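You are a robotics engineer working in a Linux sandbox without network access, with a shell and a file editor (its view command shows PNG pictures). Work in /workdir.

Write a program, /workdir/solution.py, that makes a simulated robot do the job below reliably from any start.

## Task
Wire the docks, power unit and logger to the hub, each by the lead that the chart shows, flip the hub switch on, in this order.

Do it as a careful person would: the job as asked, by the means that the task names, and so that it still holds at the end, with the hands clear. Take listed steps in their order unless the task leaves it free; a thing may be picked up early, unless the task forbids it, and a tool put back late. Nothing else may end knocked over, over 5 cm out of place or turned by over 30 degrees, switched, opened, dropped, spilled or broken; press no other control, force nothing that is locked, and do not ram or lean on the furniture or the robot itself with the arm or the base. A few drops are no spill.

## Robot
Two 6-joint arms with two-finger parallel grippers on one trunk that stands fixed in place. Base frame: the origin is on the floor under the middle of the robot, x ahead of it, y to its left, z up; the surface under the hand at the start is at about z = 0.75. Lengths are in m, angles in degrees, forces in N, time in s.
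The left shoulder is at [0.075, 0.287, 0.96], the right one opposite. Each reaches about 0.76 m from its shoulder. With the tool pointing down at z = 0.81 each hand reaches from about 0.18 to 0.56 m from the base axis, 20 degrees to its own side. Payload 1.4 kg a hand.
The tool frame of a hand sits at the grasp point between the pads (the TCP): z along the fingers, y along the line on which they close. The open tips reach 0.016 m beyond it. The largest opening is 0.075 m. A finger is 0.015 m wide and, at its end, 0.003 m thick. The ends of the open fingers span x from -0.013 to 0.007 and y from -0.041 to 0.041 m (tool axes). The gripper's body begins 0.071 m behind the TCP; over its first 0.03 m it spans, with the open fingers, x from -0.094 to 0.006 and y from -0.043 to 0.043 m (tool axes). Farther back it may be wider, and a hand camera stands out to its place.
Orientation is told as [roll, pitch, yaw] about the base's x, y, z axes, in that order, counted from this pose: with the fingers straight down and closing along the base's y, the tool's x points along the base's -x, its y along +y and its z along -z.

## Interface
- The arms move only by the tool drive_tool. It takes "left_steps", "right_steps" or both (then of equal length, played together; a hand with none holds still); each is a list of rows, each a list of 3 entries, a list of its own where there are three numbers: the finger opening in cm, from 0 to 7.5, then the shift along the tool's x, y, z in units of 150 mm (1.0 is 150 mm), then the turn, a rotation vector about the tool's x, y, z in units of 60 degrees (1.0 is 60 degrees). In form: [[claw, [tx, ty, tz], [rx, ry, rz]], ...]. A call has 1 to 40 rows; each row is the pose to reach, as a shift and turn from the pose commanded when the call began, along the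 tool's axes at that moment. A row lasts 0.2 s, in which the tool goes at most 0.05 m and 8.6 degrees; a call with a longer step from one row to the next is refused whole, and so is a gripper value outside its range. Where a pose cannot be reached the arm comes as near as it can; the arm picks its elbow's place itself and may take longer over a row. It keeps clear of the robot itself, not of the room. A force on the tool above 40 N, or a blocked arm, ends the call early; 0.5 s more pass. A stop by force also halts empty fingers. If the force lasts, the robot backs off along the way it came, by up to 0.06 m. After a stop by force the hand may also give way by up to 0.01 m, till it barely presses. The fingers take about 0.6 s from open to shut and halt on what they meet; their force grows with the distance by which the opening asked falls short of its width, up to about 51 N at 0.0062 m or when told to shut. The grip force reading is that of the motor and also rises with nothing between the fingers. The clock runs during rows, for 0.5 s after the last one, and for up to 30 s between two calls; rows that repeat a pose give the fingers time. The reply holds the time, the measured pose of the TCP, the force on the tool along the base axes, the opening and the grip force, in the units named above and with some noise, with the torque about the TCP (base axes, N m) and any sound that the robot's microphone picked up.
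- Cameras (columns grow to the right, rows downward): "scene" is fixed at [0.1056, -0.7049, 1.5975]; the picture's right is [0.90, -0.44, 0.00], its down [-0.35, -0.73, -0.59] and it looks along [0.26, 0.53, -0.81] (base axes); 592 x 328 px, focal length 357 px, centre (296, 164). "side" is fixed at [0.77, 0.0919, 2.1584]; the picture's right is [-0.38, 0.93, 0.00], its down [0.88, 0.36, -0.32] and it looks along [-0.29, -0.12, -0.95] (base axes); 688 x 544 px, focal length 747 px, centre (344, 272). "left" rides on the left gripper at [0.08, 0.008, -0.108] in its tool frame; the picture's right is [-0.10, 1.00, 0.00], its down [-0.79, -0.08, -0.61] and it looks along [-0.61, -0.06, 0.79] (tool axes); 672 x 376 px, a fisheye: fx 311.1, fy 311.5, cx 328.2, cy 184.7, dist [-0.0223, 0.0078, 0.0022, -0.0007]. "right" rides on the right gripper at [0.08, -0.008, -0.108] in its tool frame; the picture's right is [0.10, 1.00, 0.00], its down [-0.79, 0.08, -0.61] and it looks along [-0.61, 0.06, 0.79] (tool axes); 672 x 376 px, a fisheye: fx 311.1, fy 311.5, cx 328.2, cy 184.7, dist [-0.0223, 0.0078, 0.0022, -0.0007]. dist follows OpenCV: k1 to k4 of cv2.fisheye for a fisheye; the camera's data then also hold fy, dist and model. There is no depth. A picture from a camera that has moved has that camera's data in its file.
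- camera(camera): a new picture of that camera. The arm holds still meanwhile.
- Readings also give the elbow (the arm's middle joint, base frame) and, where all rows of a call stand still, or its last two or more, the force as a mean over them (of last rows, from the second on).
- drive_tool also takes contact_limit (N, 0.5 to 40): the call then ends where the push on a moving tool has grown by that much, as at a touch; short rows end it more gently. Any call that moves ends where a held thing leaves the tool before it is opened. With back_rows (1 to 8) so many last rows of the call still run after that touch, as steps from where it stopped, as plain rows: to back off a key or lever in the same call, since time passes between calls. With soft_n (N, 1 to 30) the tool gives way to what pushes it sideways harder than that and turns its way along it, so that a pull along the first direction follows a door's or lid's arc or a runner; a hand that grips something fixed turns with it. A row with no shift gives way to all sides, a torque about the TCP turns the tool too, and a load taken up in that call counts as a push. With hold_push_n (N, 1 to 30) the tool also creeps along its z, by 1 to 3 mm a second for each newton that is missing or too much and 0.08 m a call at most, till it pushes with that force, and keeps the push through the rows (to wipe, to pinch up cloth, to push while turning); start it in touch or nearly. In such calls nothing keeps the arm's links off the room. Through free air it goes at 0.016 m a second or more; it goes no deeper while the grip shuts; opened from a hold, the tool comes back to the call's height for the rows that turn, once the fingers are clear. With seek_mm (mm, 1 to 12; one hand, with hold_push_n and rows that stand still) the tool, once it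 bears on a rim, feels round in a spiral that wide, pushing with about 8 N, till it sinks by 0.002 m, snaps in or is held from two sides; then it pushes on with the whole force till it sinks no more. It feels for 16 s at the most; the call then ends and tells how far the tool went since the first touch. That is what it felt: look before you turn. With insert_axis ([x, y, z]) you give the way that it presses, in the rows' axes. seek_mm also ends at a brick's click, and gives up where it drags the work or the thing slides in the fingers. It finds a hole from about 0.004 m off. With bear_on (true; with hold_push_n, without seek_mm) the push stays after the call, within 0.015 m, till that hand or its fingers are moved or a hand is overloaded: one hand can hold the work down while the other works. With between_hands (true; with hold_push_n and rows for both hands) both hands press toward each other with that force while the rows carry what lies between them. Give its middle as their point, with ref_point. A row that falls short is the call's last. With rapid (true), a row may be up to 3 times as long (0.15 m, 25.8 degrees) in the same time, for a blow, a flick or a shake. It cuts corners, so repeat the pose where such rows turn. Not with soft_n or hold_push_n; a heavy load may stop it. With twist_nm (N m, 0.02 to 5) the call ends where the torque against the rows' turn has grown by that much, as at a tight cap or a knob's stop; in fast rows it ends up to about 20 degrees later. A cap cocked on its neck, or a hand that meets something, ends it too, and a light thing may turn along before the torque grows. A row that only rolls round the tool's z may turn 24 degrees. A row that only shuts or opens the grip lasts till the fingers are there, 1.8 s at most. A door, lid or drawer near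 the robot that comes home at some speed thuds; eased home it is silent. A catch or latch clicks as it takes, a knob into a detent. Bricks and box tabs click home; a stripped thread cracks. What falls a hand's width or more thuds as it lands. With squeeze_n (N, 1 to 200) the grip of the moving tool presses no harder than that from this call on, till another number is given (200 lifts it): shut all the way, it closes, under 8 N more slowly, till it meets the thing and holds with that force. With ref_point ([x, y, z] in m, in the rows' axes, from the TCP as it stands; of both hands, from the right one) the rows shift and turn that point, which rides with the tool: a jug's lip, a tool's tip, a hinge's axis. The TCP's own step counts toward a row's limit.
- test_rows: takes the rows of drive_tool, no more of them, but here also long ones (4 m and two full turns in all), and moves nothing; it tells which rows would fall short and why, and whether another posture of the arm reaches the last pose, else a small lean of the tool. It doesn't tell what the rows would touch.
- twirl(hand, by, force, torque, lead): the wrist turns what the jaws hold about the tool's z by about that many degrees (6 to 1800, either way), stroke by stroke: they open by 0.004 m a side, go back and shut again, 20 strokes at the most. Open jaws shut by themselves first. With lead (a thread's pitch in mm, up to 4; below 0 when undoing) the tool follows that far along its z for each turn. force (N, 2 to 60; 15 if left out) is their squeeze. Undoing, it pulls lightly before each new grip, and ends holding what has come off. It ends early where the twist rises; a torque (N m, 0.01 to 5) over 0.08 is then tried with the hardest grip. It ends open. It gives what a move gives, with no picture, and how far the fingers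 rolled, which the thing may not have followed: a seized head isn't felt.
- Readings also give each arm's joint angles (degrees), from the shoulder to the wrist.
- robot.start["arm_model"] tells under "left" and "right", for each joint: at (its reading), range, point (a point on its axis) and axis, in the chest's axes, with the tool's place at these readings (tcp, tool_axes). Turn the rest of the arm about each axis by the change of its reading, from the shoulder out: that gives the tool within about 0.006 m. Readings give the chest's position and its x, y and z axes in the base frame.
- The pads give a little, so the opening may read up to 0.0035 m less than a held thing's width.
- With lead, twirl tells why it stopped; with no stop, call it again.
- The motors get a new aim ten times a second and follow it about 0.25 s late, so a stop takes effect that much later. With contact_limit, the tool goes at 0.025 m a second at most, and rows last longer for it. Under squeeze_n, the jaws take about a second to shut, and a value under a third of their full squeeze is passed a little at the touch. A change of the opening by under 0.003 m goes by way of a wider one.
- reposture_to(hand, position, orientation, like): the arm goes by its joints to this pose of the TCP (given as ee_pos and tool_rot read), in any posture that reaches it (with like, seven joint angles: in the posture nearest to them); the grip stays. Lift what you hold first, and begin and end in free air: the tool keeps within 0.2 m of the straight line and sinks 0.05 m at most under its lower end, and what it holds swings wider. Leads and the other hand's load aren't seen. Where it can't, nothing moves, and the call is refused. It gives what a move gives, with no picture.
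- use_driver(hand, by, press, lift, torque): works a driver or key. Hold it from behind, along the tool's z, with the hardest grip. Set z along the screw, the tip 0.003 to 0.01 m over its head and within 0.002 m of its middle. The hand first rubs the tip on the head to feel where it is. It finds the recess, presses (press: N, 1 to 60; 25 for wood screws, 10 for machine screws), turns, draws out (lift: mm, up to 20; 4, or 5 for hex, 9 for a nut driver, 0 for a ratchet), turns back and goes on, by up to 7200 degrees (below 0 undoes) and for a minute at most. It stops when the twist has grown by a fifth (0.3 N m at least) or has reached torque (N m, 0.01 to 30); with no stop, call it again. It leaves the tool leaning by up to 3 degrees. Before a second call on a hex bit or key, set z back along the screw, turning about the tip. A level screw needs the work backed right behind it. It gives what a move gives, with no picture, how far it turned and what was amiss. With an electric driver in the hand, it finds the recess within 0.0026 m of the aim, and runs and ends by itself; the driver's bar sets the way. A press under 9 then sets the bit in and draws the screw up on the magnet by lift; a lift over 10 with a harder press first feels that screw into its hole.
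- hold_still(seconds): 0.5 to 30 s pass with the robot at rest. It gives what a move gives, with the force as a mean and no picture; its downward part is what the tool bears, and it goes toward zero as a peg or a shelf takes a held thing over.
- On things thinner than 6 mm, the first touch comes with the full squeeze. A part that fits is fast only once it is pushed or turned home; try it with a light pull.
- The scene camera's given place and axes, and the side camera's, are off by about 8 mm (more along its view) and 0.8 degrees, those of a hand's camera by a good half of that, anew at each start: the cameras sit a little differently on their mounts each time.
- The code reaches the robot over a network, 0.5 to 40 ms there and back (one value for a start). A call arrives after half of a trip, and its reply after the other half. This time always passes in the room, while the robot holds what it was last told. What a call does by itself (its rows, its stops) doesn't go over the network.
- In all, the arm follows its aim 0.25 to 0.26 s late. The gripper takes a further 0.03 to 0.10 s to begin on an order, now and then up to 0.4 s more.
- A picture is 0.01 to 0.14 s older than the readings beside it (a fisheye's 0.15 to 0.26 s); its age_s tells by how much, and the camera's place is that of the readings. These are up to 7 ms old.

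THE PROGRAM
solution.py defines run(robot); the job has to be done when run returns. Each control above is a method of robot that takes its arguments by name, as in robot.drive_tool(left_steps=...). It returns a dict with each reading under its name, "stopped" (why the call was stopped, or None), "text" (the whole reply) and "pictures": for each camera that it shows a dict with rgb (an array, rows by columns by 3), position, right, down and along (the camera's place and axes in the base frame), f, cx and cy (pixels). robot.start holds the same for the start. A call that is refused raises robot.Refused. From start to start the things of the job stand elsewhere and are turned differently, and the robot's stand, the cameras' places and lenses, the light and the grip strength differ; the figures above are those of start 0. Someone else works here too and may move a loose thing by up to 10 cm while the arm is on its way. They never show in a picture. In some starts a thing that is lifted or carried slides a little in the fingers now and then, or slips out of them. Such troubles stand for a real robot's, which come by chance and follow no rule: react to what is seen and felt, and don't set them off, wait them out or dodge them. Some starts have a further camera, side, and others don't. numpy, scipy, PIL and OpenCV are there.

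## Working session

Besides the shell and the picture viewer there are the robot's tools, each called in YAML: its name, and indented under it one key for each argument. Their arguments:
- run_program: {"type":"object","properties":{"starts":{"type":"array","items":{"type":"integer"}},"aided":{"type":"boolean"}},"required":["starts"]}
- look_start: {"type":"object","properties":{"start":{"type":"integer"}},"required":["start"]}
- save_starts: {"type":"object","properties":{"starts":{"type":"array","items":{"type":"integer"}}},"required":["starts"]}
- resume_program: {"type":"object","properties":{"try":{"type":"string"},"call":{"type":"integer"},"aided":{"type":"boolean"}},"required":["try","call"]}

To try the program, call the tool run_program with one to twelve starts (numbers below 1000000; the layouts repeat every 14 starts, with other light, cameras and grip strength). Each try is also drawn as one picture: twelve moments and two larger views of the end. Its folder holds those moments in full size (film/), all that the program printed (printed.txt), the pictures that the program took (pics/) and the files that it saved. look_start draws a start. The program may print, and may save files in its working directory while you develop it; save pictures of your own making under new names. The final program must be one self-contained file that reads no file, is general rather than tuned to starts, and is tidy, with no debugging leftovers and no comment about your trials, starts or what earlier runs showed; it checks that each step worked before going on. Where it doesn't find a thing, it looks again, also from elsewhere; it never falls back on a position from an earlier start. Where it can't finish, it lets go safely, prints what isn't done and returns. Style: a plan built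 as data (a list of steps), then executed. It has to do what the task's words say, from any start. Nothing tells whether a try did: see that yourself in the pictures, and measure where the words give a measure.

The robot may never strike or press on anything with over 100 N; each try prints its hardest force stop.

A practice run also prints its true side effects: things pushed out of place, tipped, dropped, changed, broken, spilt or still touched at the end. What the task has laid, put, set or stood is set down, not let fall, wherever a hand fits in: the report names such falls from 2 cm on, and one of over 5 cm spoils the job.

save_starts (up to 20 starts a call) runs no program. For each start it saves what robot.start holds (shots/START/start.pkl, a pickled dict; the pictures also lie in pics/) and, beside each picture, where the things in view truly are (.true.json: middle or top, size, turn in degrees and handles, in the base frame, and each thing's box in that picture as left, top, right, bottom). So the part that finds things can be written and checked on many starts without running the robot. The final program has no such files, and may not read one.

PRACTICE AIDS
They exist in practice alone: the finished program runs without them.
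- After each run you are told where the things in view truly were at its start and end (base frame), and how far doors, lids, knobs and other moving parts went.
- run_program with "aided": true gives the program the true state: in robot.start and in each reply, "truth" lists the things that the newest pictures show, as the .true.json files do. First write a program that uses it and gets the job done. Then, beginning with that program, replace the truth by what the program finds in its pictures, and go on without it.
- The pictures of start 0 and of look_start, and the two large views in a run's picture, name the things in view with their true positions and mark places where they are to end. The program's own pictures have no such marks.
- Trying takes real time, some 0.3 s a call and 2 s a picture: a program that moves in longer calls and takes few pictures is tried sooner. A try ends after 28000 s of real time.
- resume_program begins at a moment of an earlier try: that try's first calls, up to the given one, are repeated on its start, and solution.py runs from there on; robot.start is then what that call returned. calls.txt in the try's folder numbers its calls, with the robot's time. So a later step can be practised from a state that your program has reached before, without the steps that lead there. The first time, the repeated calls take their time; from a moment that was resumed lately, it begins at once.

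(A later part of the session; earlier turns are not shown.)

```bash
cd /workdir; cat src/f_plan.py; cat src/final.sh src/mk.sh; cat src/0_head.txt
```

```text
# ---------------------------------------------------------------- choosing grips
# A plug lies flat but goes in upright, and a hand cannot lean that far at the table. So it is
# mostly passed from hand to hand: one holds the front of its body, the other the rear.
# A grip is the tool's pose in the plug's frame.

SLANTS = np.repeat([35, 45, 58, 72, 90, 108, 123, -52, -70, -90, -115], 4)
TURNS = about(Z, np.tile([0, 90, 180, 270], len(SLANTS) // 4)) @ about(Y, -SLANTS)
STATIONS = np.arange(-0.031, 0.004, 0.002)
CENTRE = len(STATIONS) // 2
PAD_OUTLINE = ConvexHull([corner[:2] for corner in Hand.END + Hand.KINK]).equations
STAND_OFF = 0.06
PLAY = 0.013
SNUG = 0.004
HANDOVER_COST = 2.0
ROUND_PICK_COST = 4.0  # a round plug tends to turn in a grip that was taken on the table
TAUT = 0.26
SURVEY = np.array([[-0.16, y, 0] for y in (0, 0.2, -0.2, 0.36, -0.36)] + [[0.03, y, 0] for y in (0, 0.25, -0.25)])


def grip_gap(plug, grips):
    return np.where(np.abs(grips.y[..., 0]) > 0.75, *plug.size)


def contact(plug, grips):
    """Points on the two sides that face the pads, in the tool's frame, and which of them the pads cover."""
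    across, along = np.meshgrid(np.linspace(-0.42, 0.42, 6), np.linspace(-BODY + 0.0005, -0.0005, 25))
    sides = [np.stack([s + 0 * across, across], -1) for s in (0.5, -0.5)]
    wide, thin = (np.concatenate([np.dstack([side[..., ::order] * plug.size, along]).reshape(-1, 3) for side in sides])
                  for order in (1, -1))
    points = grips.inv() @ np.where((np.abs(grips.y[..., 0]) > 0.75)[..., None, None], wide, thin)
    return points, (points[..., ::2] @ PAD_OUTLINE[:, :2].T + PAD_OUTLINE[:, 2]).max(-1) < 0


def weakness(plug, grips):
    """A cost for the pads covering little of the plug, and for bending its lead."""
    covered = contact(plug, grips)[1]
    share = covered.reshape(covered.shape[:-1] + (2, -1)).mean(-1).min(-1)
    area = share * BODY * np.sqrt(0.009 * (plug.size.sum() - grip_gap(plug, grips)))
    slant = degrees_between(grips.z, Z)
    return np.where(area > 35e-6, (70e-6 / (area + 1e-9)) ** 2 + (np.maximum(60 - slant, 0) / 30) ** 2, np.inf)


def hand_points(tools, gaps):
    shape = hand_shape(0)
    return tools @ (shape.points + shape.sides * Y * np.asarray(gaps)[..., None, None] / 2)


def above_table(tools, openings):
    """The tool poses, lifted as far as needed to keep the fingers out of the table."""
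    tips = tools @ (np.array([[x, s, z] for x, z, _ in Hand.END + Hand.KINK for s in (0.5, -0.5)])
                    * np.stack(np.broadcast_arrays(1, np.asarray(openings) + 0.004, 1), -1)[..., None, :])
    return tools.shifted(np.maximum(-tips[..., 2].min(-1), 0)[..., None] * Z)


def clearance(tools, gaps, boxes):
    """The hand's distance from the table and the devices, less what its turn may be off by."""
    points, lever = hand_points(tools, gaps), norm(hand_shape(0).points - PAD)
    above = np.where(lever > 0.04, points[..., 2], 1)
    return (np.minimum(above, box_distance(points, boxes[boxes[:, 5] > 0.01])) - 0.04 * lever).min(-1)


def off_trunk(arm, tools, gaps):
    """A cost for a hand close to the trunk, where it truly is or where the robot reads it to be."""
    places = arm.rig.base().inv() @ tools, chain(arm.hand, arm.model.joints(tools))[2]
    room = np.min([box_distance(hand_points(place, gaps), TRUNK[:1]).min(-1) for place in places], 0)
    return np.where(room > 0.005, (np.maximum(0.014 - room, 0) / 0.003) ** 2, np.inf)


def hands_apart(plug, one, two):
    """The least distance between two hands on one plug, while either comes or goes; two holds many grips."""
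    least = np.inf
    for still, moving in ((one, two), (two, one)):
        shut, other = (float(np.ravel(grip_gap(plug, grip))[0]) - 0.001 for grip in (still, moving))
        for gap, back in ((other, 0), (other + PLAY, 0), (other + PLAY, 0.015), (other + PLAY, 0.04)):
            between = still.inv() @ moving.backed(back)
            for place, a, b in ((between, shut, gap), (between.inv(), gap, shut)):
                points = (place @ hand_shape(b).points).astype(np.float32)
                least = np.minimum(least, (hand_shape(a).distance(points) - 0.05 * norm(points - PAD)).min(-1))
    return least


def squeeze(apart):
    return np.where(apart > 0.0005, (np.maximum(0.004 - apart, 0) / 0.002) ** 2, np.inf)


def cramp(room):
    return np.where(room > 3, (8 / np.maximum(room, 3)) ** 2, np.inf)


class Load:
    """A plug to be put into one of these sockets.

    spot is where it is thought to be on the bench, and pose where it is in the hand that holds it.
    far is the other end of its lead, which is either fast in a socket or trails over the table.
    twist is how far the lead has been twisted since the plug was picked up, and moves how often it was moved since.
    doubt is how unsure pose is, and suspect says that the other hand did not find the plug there.
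    strikes are places at which the plug was sought in vain.
    """

    def __init__(self, rig, colour, plug, sockets):
        self.rig, self.colour, self.plug, self.sockets, self.socket = rig, colour, plug, sockets, sockets[0]
        self.spot, self.pose, self.far, self.fast = SURVEY[0], None, None, False
        self.twist, self.moves, self.doubt, self.suspect = 0.0, 0, 2, False
        self.strikes = NOWHERE

    @property
    def seats(self):
        """The plug's poses in the socket."""
        return Pose(SOCKETS[self.socket], about(Z, np.arange(0, 360, 15 if self.plug.round else 180)) @ DOWN)

    def strike(self, spot, times):
        self.strikes = np.vstack([self.strikes] + [spot] * times)

    def may_lie_at(self, spots):
        near = not self.fast or norm(spots - self.far) < CORD + 0.01
        return (near & (np.abs(spots[..., 0] + 0.06) < 0.27) & (np.abs(spots[..., 1]) < FENCE)
                & (box_distance(spots, self.rig.boxes[self.rig.boxes[:, 5] > 0.01]) > 0.002)
                & ((norm(spots[..., None, :2] - self.strikes[:, :2]) < 0.015).sum(-1) < 3))

    def sunk(self, pose):
        """Whether the plug's tip is down in the socket at this pose."""
        return norm(pose @ self.plug.tip - SOCKETS[self.socket] + 0.012 * Z) < 0.011

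    def follow(self, pose):
        """Notes where the plug is now, and the likely course of its lead."""
        rear, self.spot = pose @ CORD_END, pose.p * [1, 1, 0]
        if not self.fast:
            away = (-pose.z if self.far is None else self.far - rear) * [1, 1, 0]
            self.far = rear * [1, 1, 0] + unit(away) * min(norm(away), np.sqrt(max(TAUT ** 2 - rear[2] ** 2, 1e-4)))
        self.rig.lead = slack_lead(rear, -pose.z, self.far, Z if self.fast else unit((rear - self.far) * [1, 1, 0]))[3:]

    def strain(self, poses):
        """A cost for the plug nearing anything, and for its lead getting taut or being dragged."""
        middles = poses @ MIDDLE
        near = 0.04 - np.minimum(middles[..., 2], box_distance(middles, self.rig.boxes))
        span = norm(poses @ (CORD_END - 0.025 * Z) - self.far - 0.025 * Z) + 0.05
        pull = np.maximum(span - CORD + 0.04, 0)
        return 10 * (np.maximum(near, 0) / 0.025) ** 3 + (10 * (pull / 0.04) ** 2 if self.fast else 4 * pull)

    def twists(self, poses):
        """The lead's twist with the plug at these poses, but for a constant and for whole turns of the arm."""
        along = unit((poses.p - self.far) * [1, 1, 0])
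        untwisted = shortest_turn(along, poses.z) * shortest_turn(Z, along)
        rest = (untwisted.inv() * poses.rotation()).as_quat()
        return np.degrees(2 * np.arctan2(rest[..., 2], rest[..., 3]))

    def kink(self, twist):
        """A cost for twist, which makes the lead throw loops."""
        return np.minimum((twist / 120) ** 4, 15) * (1 if self.fast else 0.25)


class Planner:
    """Finds the cheapest chain of grips from where a plug is to its socket.

    The grips stand in a table with a row for each turn and a column for each station along the plug.
    places are poses of the plug in free air, at which it may pass from hand to hand.
    """

    def __init__(self, rig):
        self.rig, self.blocks = rig, {}
        self.places = Pose(RANDOM.uniform([-0.2, -0.15, 0.09], [-0.05, 0.22, 0.22], (5000, 3)),
                           Rotation.random(5000, random_state=RANDOM).as_matrix())
        self.grips = Pose(STATIONS[:, None] * Z - (TURNS @ PAD)[:, None], TURNS[:, None])
        self.reach = {hand: [self.reach_with(arm, grip) for grip in self.grips[:, CENTRE]]
                      for hand, arm in rig.arms.items()}

    def reach_with(self, arm, grip):
        """For each of the places: the cost of holding the plug there with this grip, and the arm's winding."""
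        return self.hold_cost(arm, self.places @ grip), arm.winding(self.places, grip)

    @staticmethod
    def hold_cost(arm, tools):
        """The cost of a hand being at these poses, and of backing away from them."""
        cost = cramp(np.minimum(arm.model.room(tools), arm.model.room(tools.backed(STAND_OFF))))
        fine = np.isfinite(cost)
        for back in (0, STAND_OFF) if fine.any() else ():
            cost[fine] += 0.5 * arm.risk(arm.model.joints(tools[fine].backed(back)), alone=True)
        return cost

    def picks(self, arm, load, pose, pictures):
        """Ways to pick the plug up: cost, row and column of the grip, tool pose, the plug's width and the play."""
        plug, count = load.plug, 12000
        rows = RANDOM.choice(np.flatnonzero(np.abs(SLANTS) > 50), count)
        columns = RANDOM.integers(len(STATIONS), size=count)
        level = Pose.from_axes(pose.p, np.cross(Z, pose.z) * np.sign(np.cross(Z, pose.z) @ pose.x + 1e-9), pose.z)
        roll = np.degrees(np.arctan2(level.x @ pose.y, level.x @ pose.x))
        rough = RANDOM.random((2, count)) < 0.4
        rolls = wrapped(roll, 90) * (1 if plug.round else RANDOM.random(count) ** 0.3)
        slips = rough[0] * RANDOM.normal(0, 14, count)
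        skews = rough[1] * RANDOM.normal(0, 25, count)
        tools = pose.turned(about(Z, skews) @ about(pose.z, rolls + slips), MIDDLE) @ self.grips[rows, columns]
        slants = np.degrees(np.arctan2(tools.x @ pose.z, tools.z @ pose.z))
        costs = ((slips / 40 if plug.round else (rolls + slips) / 16) ** 2 + (skews / 18) ** 2
                 + ((slants - SLANTS[rows]) / 5) ** 2 + cramp(arm.model.room(tools)))
        keep = np.flatnonzero(np.isfinite(costs) & (tools.z[:, 2] < -0.4) & (np.abs(tools.y[:, 2]) < 0.6))[:2500]
        if not len(keep):
            return None
        rows, columns, costs, tools = rows[keep], columns[keep], costs[keep], tools[keep]
        points, covered = contact(plug, pose.inv() @ tools)
        widths, plays = 2 * (np.abs(points[..., 1]) * covered).max(1), RANDOM.choice([0.007, 0.01, 0.015], len(keep))
        coming = above_table(tools, widths + plays)
        costs = (costs + (0.015 - plays) / 0.008 + weakness(plug, pose.inv() @ above_table(tools, widths + SNUG))
                 + self.hold_cost_near(arm, coming, widths + plays, self.rig.lead))
        fine = np.isfinite(costs)
        for back in (0, STAND_OFF) if fine.any() else ():
            costs[fine] += off_trunk(arm, coming[fine].backed(back), (widths + plays)[fine])
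        landing = np.array([[x, s, 0.013] for x in (-0.012, -0.003, 0.006) for s in (-0.5, -0.38, 0.38, 0.5)])
        spots = coming @ (landing * np.stack([1 + 0 * plays, widths + plays + 0.005, 1 + 0 * plays], -1)[:, None])
        others = [[picture.sample(picture.project(spots), picture.likeness(colour)) for picture in pictures]
                  for colour in DOCK_Y if colour != load.colour]
        return costs + np.min(others, 1).max(0).sum(-1), rows, columns, tools, widths, plays

    def hold_cost_near(self, arm, tools, gaps, lead=NOWHERE):
        """As hold_cost, for a hand that works close to the table or the devices."""
        cost = cramp(np.minimum(arm.model.room(tools), arm.model.room(tools.backed(STAND_OFF))))
        fine = np.isfinite(cost)
        if fine.any():
            tools, gaps = tools[fine], np.broadcast_to(gaps, cost.shape)[fine]
            room = np.minimum(*(clearance(tools.backed(back), gaps, self.rig.boxes) for back in (0, 0.02)))
            cost[fine] += (np.where(room > -0.001, (np.maximum(0.005 - room, 0) / 0.003) ** 2, np.inf)
                           + arm.crowding(arm.model.joints(tools), lead)
                           + 0.3 * arm.risk(arm.model.joints(tools.backed(STAND_OFF)), True, lead))
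        return cost

    def seating(self, arm, plug, seat, grips):
        """For each grip, the cost of pressing the plug home at this seat."""
        slants = np.degrees(np.arctan2(grips.x[..., 2], grips.z[..., 2]))
        costs, usable = np.full(slants.shape, np.inf), (slants > 20) & (slants < 71)
        if usable.any():
            tools = seat @ grips[usable]
            give = np.abs(arm.pressing(tools, PAD, -14 * Z) - arm.model.joints(tools)).max(-1)
            costs[usable] = (self.hold_cost_near(arm, tools, grip_gap(plug, grips[usable]) + 0.009)
                             + cramp(arm.model.room(tools.shifted(0.04 * Z)))
                             + (np.maximum(give - 6, 0) / (1.8 if plug is USB_B else 2.5)) ** 2)
        return costs

    def block(self, plug, grips, one, two):
        """The cost of nearness between the hands, for all stations of two rows of grips."""
        key = plug.name, one, two
        if key not in self.blocks or len(TURNS) in key:
            count = len(STATIONS)
            shifts = np.arange(1 - count, count)
            apart, far = np.zeros(len(shifts)), np.abs(shifts) > 3
            apart[far] = hands_apart(plug, grips[one, 0], grips[two, 0].shifted(0.002 * shifts[far, None] * Z))
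            self.blocks[key] = squeeze(apart)[np.arange(count) - np.arange(count)[:, None] + count - 1]
        return self.blocks[key]

    def meeting(self, giver, grips, rough, detour):
        """The best pose of the plug for passing it between these two grips, and its cost."""
        twists = RANDOM.normal(size=(8, 30, 6)) * ([0.02] * 3 + [0.15] * 3)
        places = Pose.join([self.places[np.argsort(rough)[:30]].nudged(twists * np.linspace(0, 1, 8)[:, None, None])])
        costs, balls = detour(places), []
        for arm, grip in zip((giver, giver.other), grips):
            costs = costs + self.hold_cost(arm, places @ grip)
            balls.append([arm.balls(arm.model.joints(places @ grip.backed(back))) for back in (0, STAND_OFF)])
        for one, two in ((0, 0), (0, 1), (1, 0)):
            for (middles, radii), others in ((balls[0][one], balls[1][two]), (balls[1][two], balls[0][one])):
                gap = (ball_distance(middles[:, Arm.WRIST_BALLS], *others) - radii[Arm.WRIST_BALLS]).min(-1)
                costs = costs + 3 * (np.maximum(0.035 - gap, 0) / 0.03) ** 3
        return costs.min(), places[costs.argmin()]

    def plan(self, load, pose, holder=None, pictures=()):
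        """The next move for a plug at this pose, lying or held, or None: a dict with the arm and what it needs.

        The table of grips gets a row for the present grip. Then all its rows are listed a second time,
        for the same grips with one more whole turn in the lead.
        """
        plug, arms, size = load.plug, self.rig.arms, len(TURNS) + 1
        held = load.pose.inv() if holder else self.grips[0, CENTRE]
        extra = held.shifted((STATIONS - STATIONS[CENTRE])[:, None] * Z)
        grips = Pose(np.concatenate([self.grips.p, extra.p[None]]), np.concatenate([self.grips.R, extra.R[None]]))
        weak = weakness(plug, grips)
        weak[-1] = np.where((np.arange(len(STATIONS)) == CENTRE) & bool(holder), min(weak[-1, CENTRE], 4), np.inf)
        weak = np.vstack([weak, weak])
        offset = load.twist - load.twists(pose) - (holder.winding(pose, held) if holder else 0)

        def twists(poses, winding):
            twist = np.abs(wrapped(offset + load.twists(poses) + winding, 720))
            return np.concatenate([twist, 360 - twist])

        def detour(places):
            turns = places.angle_to(pose) + np.min([places.angle_to(seat) for seat in load.seats], 0)
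            return (load.strain(places) + 0.5 * load.kink(wrapped(offset + load.twists(places))) + (turns / 200) ** 2
                    + 4 * norm(places.p - pose.p) + 2 * norm(places.p - load.seats.p[0]))

        starts, reach, seatings = {}, {}, {}
        for hand, arm in arms.items():
            costs, windings = np.swapaxes(self.reach[hand] + [self.reach_with(arm, held)], 0, 1)
            reach[hand] = np.where(twists(self.places, windings) < 180, np.vstack([costs, costs]), np.inf)
            seatings[hand] = weak + [np.tile(self.seating(arm, plug, seat, grips), (2, 1))
                                     + load.kink(twists(seat, arm.winding(seat, grips[:, CENTRE])))[:, None]
                                     for seat in load.seats]
            if arm is holder:
                starts[hand] = weak[-1, [CENTRE]], [size - 1], [CENTRE]
            elif not holder and (picks := self.picks(arm, load, pose, pictures)):
                costs, rows, columns, tools = picks[:4]
                taken = tools @ grips[rows, columns].inv()
                wound = twists(taken, arm.winding(taken, grips[rows, columns]))[:len(rows)] > 180
                starts[hand] = costs, rows + size * wound, *picks[2:]
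        detours = detour(self.places)
        meets = {"left": np.array([(row + detours + reach["right"]).min(1) for row in reach["left"]])}
        meets["right"] = meets["left"].T
        covered = contact(plug, grips)[1].reshape(size, len(STATIONS), 2, 25, 6).any((2, 4))
        ahead = covered.argmax(-1)[:, :, None, None] > 24 - covered[..., ::-1].argmax(-1)
        ahead[-1] = True
        near = np.tile(np.where(ahead | ahead.transpose(2, 3, 0, 1), np.float32(0), np.float32(np.inf)), (2, 1, 2, 1))
        blocked, met = set(), {}
        for _ in range(400):
            to_go = [{hand: seatings[hand].min(0) for hand in HANDS}]
            for _ in range(2):
                to_go.append({hand: ((near + (to_go[-1][OTHER[hand]] + weak).astype(np.float32)).min(3)
                                     + meets[hand][:, None]).min(2) + HANDOVER_COST for hand in HANDS})
            totals = {(passes, hand): start[0] + to_go[passes][hand][start[1], start[2]]
                      + ROUND_PICK_COST * (plug.round and not holder and not passes)
                      for passes in range(3) for hand, start in starts.items()}
            if not totals or min(total.min() for total in totals.values()) > 40:
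                break
            passes, first = min(totals, key=lambda key: totals[key].min())
            choice, known, chain = totals[passes, first].argmin(), len(blocked) + len(met), []
            hand, row, column = first, starts[first][1][choice], starts[first][2][choice]
            for left in range(passes - 1, -1, -1):
                onward = to_go[left][OTHER[hand]] + weak + meets[hand][row][:, None]
                next_row, next_column = np.unravel_index((near[row, column] + onward).argmin(), weak.shape)
                one, two, key = row % size, next_row % size, (row, next_row)[::SIDE[hand]]
                if (one, two) not in blocked:
                    blocked |= {(one, two), (two, one)}
                    block = self.block(plug, grips, one, two)
                    near[one::size, :, two::size], near[two::size, :, one::size] = block[:, None], block.T[:, None]
                elif key not in met:
                    meets["left"][key], met[key] = self.meeting(
                        arms[hand], (grips[one, column], grips[two, next_column]),
                        detours + reach[hand][row] + reach[OTHER[hand]][next_row], detour)
                chain.append({"place": met.get(key), "grips": grips[two], "station": next_column,
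                              "onward": onward[next_row]})
                chain[-1]['say'] = (hand, (np.r_[SLANTS, 0][one], one % 4, mm(STATIONS[column])), (np.r_[SLANTS, 0][two], two % 4, mm(STATIONS[next_column])), near[row, column][next_row, next_column].round(1), meets[hand][row, next_row].round(1), weak[next_row, next_column].round(1))  #D
                hand, row, column = OTHER[hand], next_row, next_column
            if len(blocked) + len(met) == known:
                seat = load.seats[seatings[hand][:, row, column].argmin()]
                move = {"arm": arms[first], "passes": chain, "seat": seat}
                move.update(zip(("tool", "width", "play"), (values[choice] for values in starts[first][3:])))
                note('plan', first, passes, round(totals[passes, first].min(), 1), 'start', round(starts[first][0][choice], 1), 'seat', round(seatings[hand][:, row, column].min(), 1), 'twist', round(load.twist), round(twists(move["seat"], arms[hand].winding(move["seat"], grips[:, CENTRE]))[row]), len(blocked) // 2, len(met), *[str(c['say']) for c in chain])  #D
                return move
        note('no plan', len(blocked) // 2, len(met), {k: round(v.min(), 1) for k, v in totals.items()})  #D
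        return None


#!/bin/bash
# final.sh [target]: the tidy build
cd /workdir/src; T=${1:-../solution.py}
(cat 0_head.txt; cat [a-z]_*.py | grep -v '#D$') > $T; python3 -m py_compile $T
#!/bin/bash
# mk.sh 'args of develop'
cd /workdir/src; (cat [a-z]_*.py dbg.py; echo "def run(robot):"; echo "    ${2:-pass}"; echo "    develop(robot,$1)") > ../solution.py; python3 -m py_compile ../solution.py
"""Wires the docks, the power unit and the logger to the hub, then switches the hub on.

PLAN, at the end of this file, lists the steps, and Job carries them out. The hands' cameras first
find the devices, which also tells where the hands truly are. For each plug the robot then
  1. finds it on the table by its colour and shape, and picks it up,
  2. passes it from hand to hand until it is held so that it can go in upright,
  3. measures it in the fingers and against its socket, with both hands' cameras,
  4. presses it in until it is heard to snap.
A plug that is dropped, or heard to come out again, is put back before the job goes on.

Lengths are in metres, forces in newtons, and angles in degrees but for rotation vectors.
"""
```

```bash
cd /workdir; sed -n 1,420p src/g_job.py
```

```text
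# ---------------------------------------------------------------- the job

LEARNING_POSES = [(-0.09, 0.06, 0.18, 0, 12), (-0.04, 0.12, 0.13, -20, 10), (-0.05, 0.1, 0.1, 0, 30),
                  (-0.03, 0.05, 0.09, -40, 35), (0, 0.1, 0.1, -70, 25), (-0.02, 0.05, 0.1, 20, 35),
                  (-0.12, 0.05, 0.12, -10, 15)]
FLEX = 0.00035  # how far the arm yields unseen for each newton that it presses with
# For each try at a socket: the way along which the tip first pushes leads aside, how wide it feels round,
# and the hardest press.
TRIES = [(None, 0.004, 14), (None, 0.006, 14), (X, 0.005, 18), (Y, 0.007, 22), (-X, 0.006, 22)]
LEAST_FILL = {**dict.fromkeys(DOCK_Y, 0.2), "black": 0.5, "white": -0.45}
LEAST_SHARPNESS = 0.41


def from_above(sights):
    return -6 * sights[:, 2]


def staleness(sights, used):
    """How much these lines of sight resemble those that were used."""
    return sum(np.exp(-(degrees_between(sights, sight) / 25) ** 2) for sight in used)


def pinched(plug, pose, gap):
    """Where the pads bring a plug that was at this pose in the hand, and which of its axes they close along."""
    near_metal = (pose.inv() @ PAD)[2] > -0.01  # there a gap that fits the wrong side means that only the metal is held
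    misfit = plug.misfit(gap) + (np.abs(pose.R[1, :2]) < 0.45) * (1 if near_metal else 0.0003)
    if misfit.min() > 0.0018:
        raise Trouble(f"the fingers are {1000 * gap:.1f} mm apart, which does not fit the plug")
    side, along = misfit.argmin(), unit(pose.z * [1, 0, 1])
    across = np.copysign(1, pose.R[1, side]) * Y
    face = pose @ MIDDLE * [1, 0, 1] + BODY / 2 * along
    return Pose.from_axes(face, np.cross(across, along) if side else across, along), side


class Job:
    """The steps of the plan.

    ends lists the plugs that belong into sockets so far. seated holds, for each socket that is done,
    its load and the plug's pose.
    """

    def __init__(self, robot):
        self.rig, self.planner = Rig(robot), None
        self.arms, self.ends, self.seated, self.arches = self.rig.arms, [], {}, {}

    @property
    def holder(self):
        return next((arm for arm in self.arms.values() if arm.load), None)

    def calibrate(self):
        """Lets each hand find the devices from many sides, which tells where the hand truly is."""
        self.withdraw()
        for hand, arm in self.arms.items():
            side, pictures = SIDE[hand], []
            for x, y, z, yaw, lean in LEARNING_POSES * 2:
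                if len(arm.model.sightings) >= ENOUGH_SIGHTINGS:
                    break
                tools = Pose([x, side * y, z] + np.linspace(0, -0.12, 9)[:, None] * X, tool_axes(side * yaw, lean))
                with suppress(Trouble):
                    arm.travel(tools[np.minimum(arm.model.room(tools), 6).argmax()])
                pictures.append(arm.look())
                note(hand, pictures[-1].quality, tw(pictures[-1].pose.minus(pictures[-1].guess)))  #D
            for y in (0.05, 0.3):
                with suppress(Trouble):
                    arm.travel(arm.viewpoint(np.array([-0.16, side * y, 0]), 0.3, from_above, alone=True)[1])
                pictures.append(arm.look())
            if len(arm.model.sightings) < ENOUGH_SIGHTINGS:
                raise Trouble(f"the {hand} camera did not find the devices")
            arm.model.learn_tips(pictures, arm.gap)
            note(hand, len(arm.model.sightings), mm(arm.model.terms[:3]), np.degrees(arm.model.terms[3:12]).round(1), mm(arm.model.terms[18:21]))  #D
            arm.opening = 0.025
            self.withdraw()
        self.planner = Planner(self.rig)

    def look_at(self, target, distance, liking):
        options = [(*arm.viewpoint(target, distance, liking, alone=True), arm) for arm in self.arms.values()]
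        _, tool, arm = min(options, key=lambda option: option[0] + 0.5 * option[2].resting)
        if tool is None:
            raise Trouble("no hand can get a view of that place")
        arm.other.rest()
        arm.travel(tool)
        return arm.look()

    def find(self, load, leniency):
        """Looks for the loose plug, first where it is expected; returns its pose and pictures of it."""
        places = [spot for spot in SURVEY if not load.fast or norm(spot - load.far) < CORD + 0.05]
        for spot in [load.spot, *sorted(places, key=lambda spot: norm(spot - load.spot))]:
            above = self.look_at(spot + 0.03 * Z, 0.285, from_above)
            found = search_plugs(load.plug, load.colour, [above], load.may_lie_at, 4)
            note('search', load.colour, mm(spot), above.quality, [(round(s), mm(p @ MIDDLE).round().tolist()) for s, p in found])  #D
            for score, guess in found[:2]:
                if score > (8 if load.colour == "white" else 20) and load.may_lie_at(guess @ MIDDLE):
                    pose, pictures, ruled_out = self.inspect(load, guess, above, leniency)
                    if pictures:
                        return pose, [above, *pictures]
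                    load.strike(guess @ MIDDLE, 1 + ruled_out)
                    load.strike(pose @ MIDDLE, 1 + 2 * ruled_out)
        load.strikes = NOWHERE
        raise Lost(f"the {load.colour} lead's {load.plug.name} plug was not found")

    def trace(self, load, pose, pictures):
        """Notes the course of a lead that stands in a socket and has its loose plug at this pose."""
        if load.fast:
            self.rig.lead = trace_lead(slack_lead(pose @ CORD_END, -pose.z, load.far, Z), load.colour, pictures)[3:]

    def inspect(self, load, pose, above, leniency):
        """Takes a close look at what may be the plug.

        Returns its pose, two pictures of it if it is the plug, and whether it surely is not.
        """
        ray, pictures, convincing, spurned = unit(pose @ MIDDLE - above.pose.p), [above], None, []
        kinds = (USB_A, USB_C) if load.colour in DOCK_Y and not load.fast else (load.plug,)
        least_fill, least_sharpness = LEAST_FILL[load.colour] - 3 * leniency, LEAST_SHARPNESS - leniency
        pose = pose.shifted(ray * max((pose @ MIDDLE)[2] - 0.015, 0) / max(-ray[2], 0.3))
        self.trace(load, pose, pictures)

        def framed(picture):
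            pixels = picture.project(pose @ (1.3 * load.plug.corners))
            return picture.sees(pixels, norm(pose.p - picture.pose.p) - 0.02).mean() > 0.84

        def aslant(sights):
            apart = sum(np.minimum(degrees_between(sights, pose.p - picture.pose.p), 40) / 12
                        for picture in pictures + spurned)
            steep = np.minimum(-sights[:, 2], 0.65 if pictures else 1)
            return apart + 5 * steep - 1.5 * np.abs(sights @ pose.z) - np.maximum(sights[:, 1], 0)

        def along_ray(spots):
            return load.may_lie_at(spots) & (norm(np.cross(spots - above.pose.p, ray)) < 0.025)

        for _ in range(3):
            spurned += [picture for picture in pictures if not framed(picture)]
            pictures = [picture for picture in pictures if framed(picture)][-1:]
            pictures.append(self.look_at(pose @ MIDDLE, 0.2, aslant))
            starts = [pose] + [pose for _, pose in search_plugs(load.plug, load.colour, pictures, along_ray, 1)]
            views = [View(picture, load.colour, starts[-1] @ MIDDLE) for picture in pictures]
            fits = [(*fit_resting(plug, views, starts), plug) for plug in kinds]
            pose, _, plug = max(fits, key=lambda fit: fit[1])
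            fill, sharpness = np.transpose([view.agreement(plug, pose) for view in views])
            note('inspect', plug.name, desc(pose), [round(f[1]) for f in fits], np.round([fill, sharpness], 2).T.tolist(), pictures[-1].quality)  #D
            show('inspect', views, plug, pose, starts[-1])  #D
            if not load.may_lie_at(pose @ MIDDLE):
                return pose, None, True
            if framed(pictures[-1]) and (fill[-1] < least_fill or sharpness[-1] < least_sharpness):
                if convincing is None:
                    return pose, None, True
                pose, convincing, spurned = convincing, None, spurned + [pictures.pop()]
            elif framed(pictures[-1]) and sharpness[-1] > 0.57:
                convincing = pose
            if sum(map(framed, pictures)) == 2 and fill[0] > least_fill - 0.4 and sharpness[0] > least_sharpness - 0.07:
                return (pose, pictures, False) if plug is load.plug else (pose, None, True)
        return pose, None, False

    def pick(self, load, leniency):
        plug = load.plug
        pose, pictures = self.find(load, leniency)
        load.twist, load.far = 0.0, load.far if load.fast else None
        load.follow(pose)
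        load.socket = max(load.sockets, key=lambda socket: norm(SOCKETS[socket] - load.far))
        self.trace(load, pose, pictures)
        move = self.planner.plan(load, pose, pictures=pictures[1:])
        if not move:
            raise Lost(f"the {load.colour} plug lies where no hand can take it")
        arm, grip = move["arm"], pose.inv() @ move["tool"]
        arm.other.rest()
        arm.opening = move["width"] + move["play"]
        arm.travel(above_table(move["tool"], arm.opening).backed(STAND_OFF))
        arm.failures.append((arm.model.joints(move["tool"]), 25))
        load.strike(pose @ MIDDLE, 1)
        views = [View(picture, load.colour, pose @ MIDDLE, slack=slack)
                 for picture, slack in zip([*pictures[1:], arm.look()], (0.0015, 0.001, 0.0003))]
        pose = fit_plug(plug, views, pose, [0.0015, 0.0015, 0.0015, 4, 4, 8], resting(plug))[0]
        fill, sharpness = views[-1].agreement(plug, pose)
        note('pregrasp', desc(pose), np.round([fill, sharpness], 2), 'grip slant', degrees_between(grip.z, Z).round(), mm(grip @ PAD), mm(arm.opening), 'roll', np.degrees(np.arcsin((pose @ grip).y[2])).round())  #D
        show('pregrasp', views, plug, pose, pose)  #D
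        if fill < LEAST_FILL[load.colour] - 0.5 or sharpness < LEAST_SHARPNESS - 0.1 - leniency:
            raise Trouble(f"the {load.colour} plug is no longer where it was")
        wide, tool = (above_table(pose @ grip, opening) for opening in (arm.opening, move["width"] + SNUG))
        for back, shake, tries in ((0.015, 1, 3), (0.004, 0.5, 1)):
            if arm.settle(wide.backed(back), 0.0015, shake, tries=tries) > 0.008:
                raise Trouble("something holds the hand back")
        if norm(wide.p - tool.p) > 0.0008:
            arm.drive([arm.model.joints(wide) + arm.sag])
            arm.grip(move["width"] + SNUG)
        if (tool @ FINGERTIP)[2] < 0.008:
            arm.drive([arm.pressing(tool.backed(-0.002), FINGERTIP, -force * Z) + arm.sag for force in (0, 1, 2)])
        else:
            arm.settle(tool, shake=0.5, tries=1)
        note('at grasp', tw(arm.pose.minus(tool)))  #D
        gap = arm.grip(0)
        note('gap', mm(gap))  #D
        load.pose, arm.load = pinched(plug, tool.inv() @ pose, gap)[0], load
        load.doubt, load.suspect, load.moves, load.strikes = 2.2, False, 0, load.strikes[:-1]
        arm.failures.pop()
        arm.slide(tool.backed(STAND_OFF))

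    def fit_in_hand(self, arm, views, may_turn):
        """The plug's pose in the hand. It seldom slides and hardly ever turns, so these need strong evidence."""
        load, fits = arm.load, []
        guess, side = pinched(load.plug, load.pose, arm.gap)
        cases = [(guess, 0.001 * load.doubt, 1.6 * load.doubt, 0), (guess, 0.0045, 3, 12)]
        cases += [(guess, 0.005, 18, 18), (guess, 0.005, 18, 18), (guess @ END_FOR_END, 0.003, 12, 30)] * may_turn
        for start, slide, turn, handicap in cases:
            loose = np.arange(3) != side
            spread = np.concatenate([np.where(loose, slide, 0.0004), np.where(loose, 1.5, turn)])
            pose, score = fit_plug(load.plug, views, start, spread)
            fits.append((score - handicap * (len(views) / 2) ** 0.5, pose))
        pose = max(fits, key=lambda fit: fit[0])[1]
        agreement = np.array([view.agreement(load.plug, pose) for view in views[-2:]])  #D
        note('measure', arm.hand, mm(arm.gap), mm(pose @ MIDDLE - load.pose @ MIDDLE), np.degrees(pose.minus(load.pose)[3:]).round(1), 'slant', degrees_between(pose.z, Z).round(), [round(f[0]) for f in fits], agreement.round(2).tolist(), [v.picture.quality for v in views[-2:]])  #D
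        show('measure', views[-2:], load.plug, pose, guess)  #D
        return pose

    def measure(self, arm, sights=None):
        """Finds how the plug sits in the hand, by both hands' cameras, and returns their pictures.

        sights is given where the other hand watches from the side. Only then can a turn be told,
        and a great change is looked at from a second side before it is believed.
        """
        load, views = arm.load, []
        while True:
            pictures = [arm.look(), arm.other.look()]
            views += [View(picture, load.colour, load.pose @ MIDDLE, pictures[0].tool, slack, in_hand=True)
                      for picture, slack in zip(pictures, (0.0003, 0.0013))]
            pose = self.fit_in_hand(arm, views, may_turn=sights is not None)
            if sights is None or len(views) > 2 or pose.angle_to(load.pose) < 10 and norm(pose.p - load.pose.p) < 0.005:
                load.pose, load.doubt = pose, 1
                return pictures
            self.watch(arm, sights)

    def locate(self, load, pictures, slacks):
        """Where the plug in hand is on the bench, by the pictures that measured it."""
        pose = pictures[0].tool @ load.pose
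        views = [View(picture, load.colour, pose @ MIDDLE, slack=slack, in_hand=True)
                 for picture, slack in zip(pictures, slacks)]
        return fit_plug(load.plug, views, pose, [0.0012, 0.0012, 0.0012, 1, 1, 1])[0]

    def hand_over(self, giver, step):
        load, taker, grips = giver.load, giver.other, step["grips"]
        plug, width = load.plug, float(grip_gap(load.plug, grips[0]))
        tool = step["place"] @ load.pose.inv()
        if giver.nearness(giver.model.joints(tool)) > 1 + giver.nearness(giver.model.joints(tool), alone=True):
            taker.rest()
        giver.travel(tool)
        taker.opening = width + PLAY
        taker.travel((giver.pose @ load.pose @ grips[step["station"]]).backed(STAND_OFF))
        pictures = self.measure(giver)
        pose, load.suspect = self.locate(load, pictures, (0.001, 0.0001)), True
        costs = squeeze(hands_apart(plug, load.pose.inv(), grips)) + step["onward"]
        note('handover', costs.round(1), step['station'])  #D
        if not costs.min() < step["onward"][step["station"]] + 12:
            raise Trouble("there is no room on the plug for the other hand")
        grip = grips[costs.argmin()]
        tool = taker.pose @ pictures[1].tool.inv() @ pose @ grip
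        taker.failures.append((taker.model.joints(tool), 25))
        taker.settle(tool.backed(0.025), 0.0012, tries=3)
        taker.settle(tool, 0.001, 0.5, tries=2)
        glance(self.rig, 'meet')  #D
        taken = pinched(plug, grip.inv(), taker.grip(0))[0]
        note('taken', mm(taker.gap), tw(taker.pose.minus(tool)))  #D
        taker.failures.pop()
        leaving = giver.pose.backed(STAND_OFF)
        load.pose, load.doubt, load.suspect = taken, 1.7, False
        giver.load, taker.load = None, load
        giver.grip(giver.gap + PLAY)
        giver.slide(leaving)
        self.measure(taker)
        giver.back_off()

    def in_plain_view(self, colour, points, sights):
        """For each line of sight, the share of the points that are in view with nothing of this colour behind them."""
        alike = self.rig.boxes[[colour in paints for paints in self.rig.paints]]
        return 1 - np.mean([hidden(point - 0.012 * sights, point - sights, self.rig.boxes)
                            | hidden(point + 0.015 * sights, point + sights, alike) for point in points], 0)

    def watch(self, arm, sights):
        """Lets the other hand look at the plug in this one along a new line of sight, which is added to sights."""
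        load, watcher = arm.load, arm.other
        points = arm.pose @ load.pose @ np.outer([0.01, -0.002, -0.014], Z)
        leads = np.vstack([self.rig.lead[3:], self.rig.cords])

        def sideways(lines):
            crossed = np.exp(-(degrees_between(lines[:, None], points[1] - leads).min(1) / 12) ** 2)
            steep = np.maximum(np.abs(lines[:, 2] + 0.42) - 0.15, 0)
            return (4 * np.minimum(np.abs(lines @ arm.pose.y), 0.8) - 6 * steep
                    + 3 * self.in_plain_view(load.colour, points, lines) - 2 * staleness(lines, sights) - crossed)

        tool = watcher.viewpoint(points[0], 0.225, sideways, alone=False)[1]
        note('watch', 'twist', round(load.twist), unit(points[0] - tool @ LENS).round(2), watcher.risk(watcher.model.joints(tool)).round(1))  #D
        if tool is None:
            raise Trouble("the other hand cannot get a view of the plug")
        watcher.travel(tool)
        sights.append(points[0] - tool @ LENS)
        glance(self.rig, 'hover')  #D

    def aim_at(self, arm, seat, sights):
        """Measures the plug against its socket.

        Returns the tool's pose with the tip at the mouth, and the tip in the tool's frame.
        """
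        load = arm.load
        for _ in range(3):
            before, pictures = load.pose, self.measure(arm, sights)
            corners = pictures[0].tool @ load.pose @ load.plug.corners
            slacks = [0.0002 if centre_on_mouth(picture, load.socket, corners) else slack
                      for picture, slack in zip(pictures, (0.0004, 0.0008))]
            carried = arm.pose.inv() @ self.locate(load, pictures, slacks)
            tool, tip = seat.backed(load.plug.tip[2]) @ carried.inv(), carried @ load.plug.tip
            note('aim', slacks, *[getattr(p, 'mouth', None) for p in pictures], 'refit', mm(arm.pose @ tip - pictures[0].tool @ load.pose @ load.plug.tip), 'off', mm(arm.pose @ tip - seat.p))  #D
            if before.angle_to(load.pose) < 6:
                break
            if self.planner.seating(arm, load.plug, seat, Pose.join([load.pose.inv()])) > 12:
                raise Trouble(f"the {load.colour} plug has turned in the fingers")
            arm.settle(tool.shifted(0.012 * Z), point=tip, tries=1)
        return tool, tip

    def insert(self, arm, seat):
        load, sights, outcomes = arm.load, [], []
        tool = seat.backed(load.plug.tip[2]) @ load.pose.inv()
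        descent = arm.model.joints(tool.shifted([0.05 * Z, 0 * Z]))
        if (arm.nearness(descent) - arm.nearness(descent, alone=True)).max() > 1:
            arm.other.rest()
        arm.travel(tool.shifted(0.045 * Z))
        arm.settle(tool.shifted(0.012 * Z), tries=1)
        for attempt, (sweep, width, hardest) in enumerate(TRIES):
            if attempt % 2 == 0:
                self.watch(arm, sights)
            tool, tip = self.aim_at(arm, seat, sights)
            if sweep is not None:
                way = tool.shifted([0.012 * (Z - sweep), 0.002 * Z - 0.012 * sweep, 0.002 * Z + 0.012 * sweep])
                arm.drive(arm.model.joints(way) + arm.sag, 0.006)
            outcomes.append(self.press(arm, tool, tip, width, hardest))
            if "home" in outcomes:
                return self.let_go(arm, seat)
            arm.settle(tool.shifted(0.01 * Z), point=tip, tries=1)
            if outcomes.count("jammed") == 2:
                break
        arm.failures.append((arm.q, 25))
        raise Trouble(f"the {load.colour} plug did not go into '{load.socket}'")

    def press(self, arm, tool, tip, width, hardest):
        """Presses the plug's tip down from this pose. Returns "home" if it snapped in, else "jammed" or "missed".

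        If need be the tip feels round for the socket. A plug that jams on its way in is let align itself
        in a light grip, and is then rocked.
        """
        load, length, depths = arm.load, arm.load.plug.tip[2], []

        def pushing(depth, force, aside=0 * X, tilt=0 * X):
            pose = tool.turned(spin(tilt), tip).shifted(width * aside - depth * Z)
            return arm.pressing(pose, tip, 1.5 * aside - force * Z) + arm.sag

        def sunk(force):
            way = tool @ tip - arm.pose @ tip
            return way[2] - FLEX * force if norm(way[:2]) < 0.0035 + width else -1

        def home(way):
            said = arm.drive(way + [pushing(0.005, 4), pushing(0.006, 6)], pressing=True)
            depths.append(np.clip(sunk(0), 0, 0.004))
            note(name, mm(arm.pose @ tip - tool @ tip), 'snap' in said, arm.reading('force'))  #D
            for force in range(10, hardest + 1, 4):
                if "snap" in said or "blocked" in said or sunk(force - 4) < (-0.0005 if force == 10 else 0.0005):
                    break
                said = arm.drive([pushing(length, force)] * 2, pressing=True)
                note('home', force, mm(arm.pose @ tip - tool @ tip), 'snap' in said, arm.reading('force'))  #D
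            return "snap" in said

        radii = np.concatenate([np.linspace(0.3, 1.1, round(4200 * width)), [0.6, 0.3]])
        spiral = about(Z, RANDOM.uniform(0, 360) + 51.0 * np.arange(len(radii))) @ X * radii[:, None]
        straight = [pushing(depth, force) for depth, force in ((0, 0), (0.002, 0), (0.003, 1), (0.004, 2))]
        arm.settle(tool.shifted(0.003 * Z), 0.0007, point=tip)
        name = 'press'  #D
        if home(straight):
            return "home"
        name = 'wiggle'  #D
        early = max(0.0025 - depths[0], 0)  # an early touch means that the tip stands farther out
        tool = tool.shifted(-0.8 * early * unit(tool.z * [1, 1, 0]))
        if home([pushing(depths[0], 3, aside) for aside in spiral]):
            return "home"
        arm.drive([pushing(0.005, 2)] * 2, pressing=True)
        note('relaxed', mm(sunk(2)))  #D
        jammed = sunk(2) > 0.002
        if jammed:
            arm.drive([arm.q + arm.sag] * 2)
            arm.grip(0, rows=5, squeeze_n=3)
            arm.grip(0, rows=5, squeeze_n=200)
            tilts = 0.07 * about(Z, 60.0 * np.arange(12)) @ X + 0.04 * np.cos(2.4 * np.arange(12))[:, None] * Z
            rocking = [pushing(length, 11, tilt=tilt) for tilt in tilts]
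            said = arm.drive([pushing(0.7 * length, 6), *rocking], pressing=True)
            note('rocked', mm(arm.pose @ tip - tool @ tip), 'snap' in said, mm(arm.gap))  #D
            name = 'again'  #D
            if "snap" in said or home([]):
                return "home"
        show('missed', [View(a.look(), arm.load.colour, tool @ tip) for a in (arm, arm.other)], arm.load.plug, arm.pose @ arm.load.pose, tool)  #D
        load.doubt = 2
        arm.drive(straight[1::-1] + [pushing(-0.005, -2)])
        return "jammed" if jammed else "missed"

    def let_go(self, arm, seat):
        """Leaves the plug in its socket."""
        load = arm.load
        load.follow(seat)
        self.seated[load.socket], arm.load = (load, seat), None
        print(f"Plugged the {load.colour} lead into '{load.socket}'.")
        if load.fast:
            self.arches[load.colour], self.rig.lead = self.rig.lead[::2], NOWHERE
        self.note_obstacles()
        self.release(arm)
        glance(self.rig, 'done')  #D

    @staticmethod
    def release(arm):
        """Stops pressing, opens the fingers and draws them out."""
        arm.drive([arm.q + arm.sag] * 2)
        leaving = arm.pose.backed(0.04)
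        arm.grip(arm.gap + 0.01)
        arm.slide(leaving)
        if arm.nearness(arm.model.joints(leaving.backed(0.1))) > 1:
            arm.other.rest()
        arm.back_off()
```

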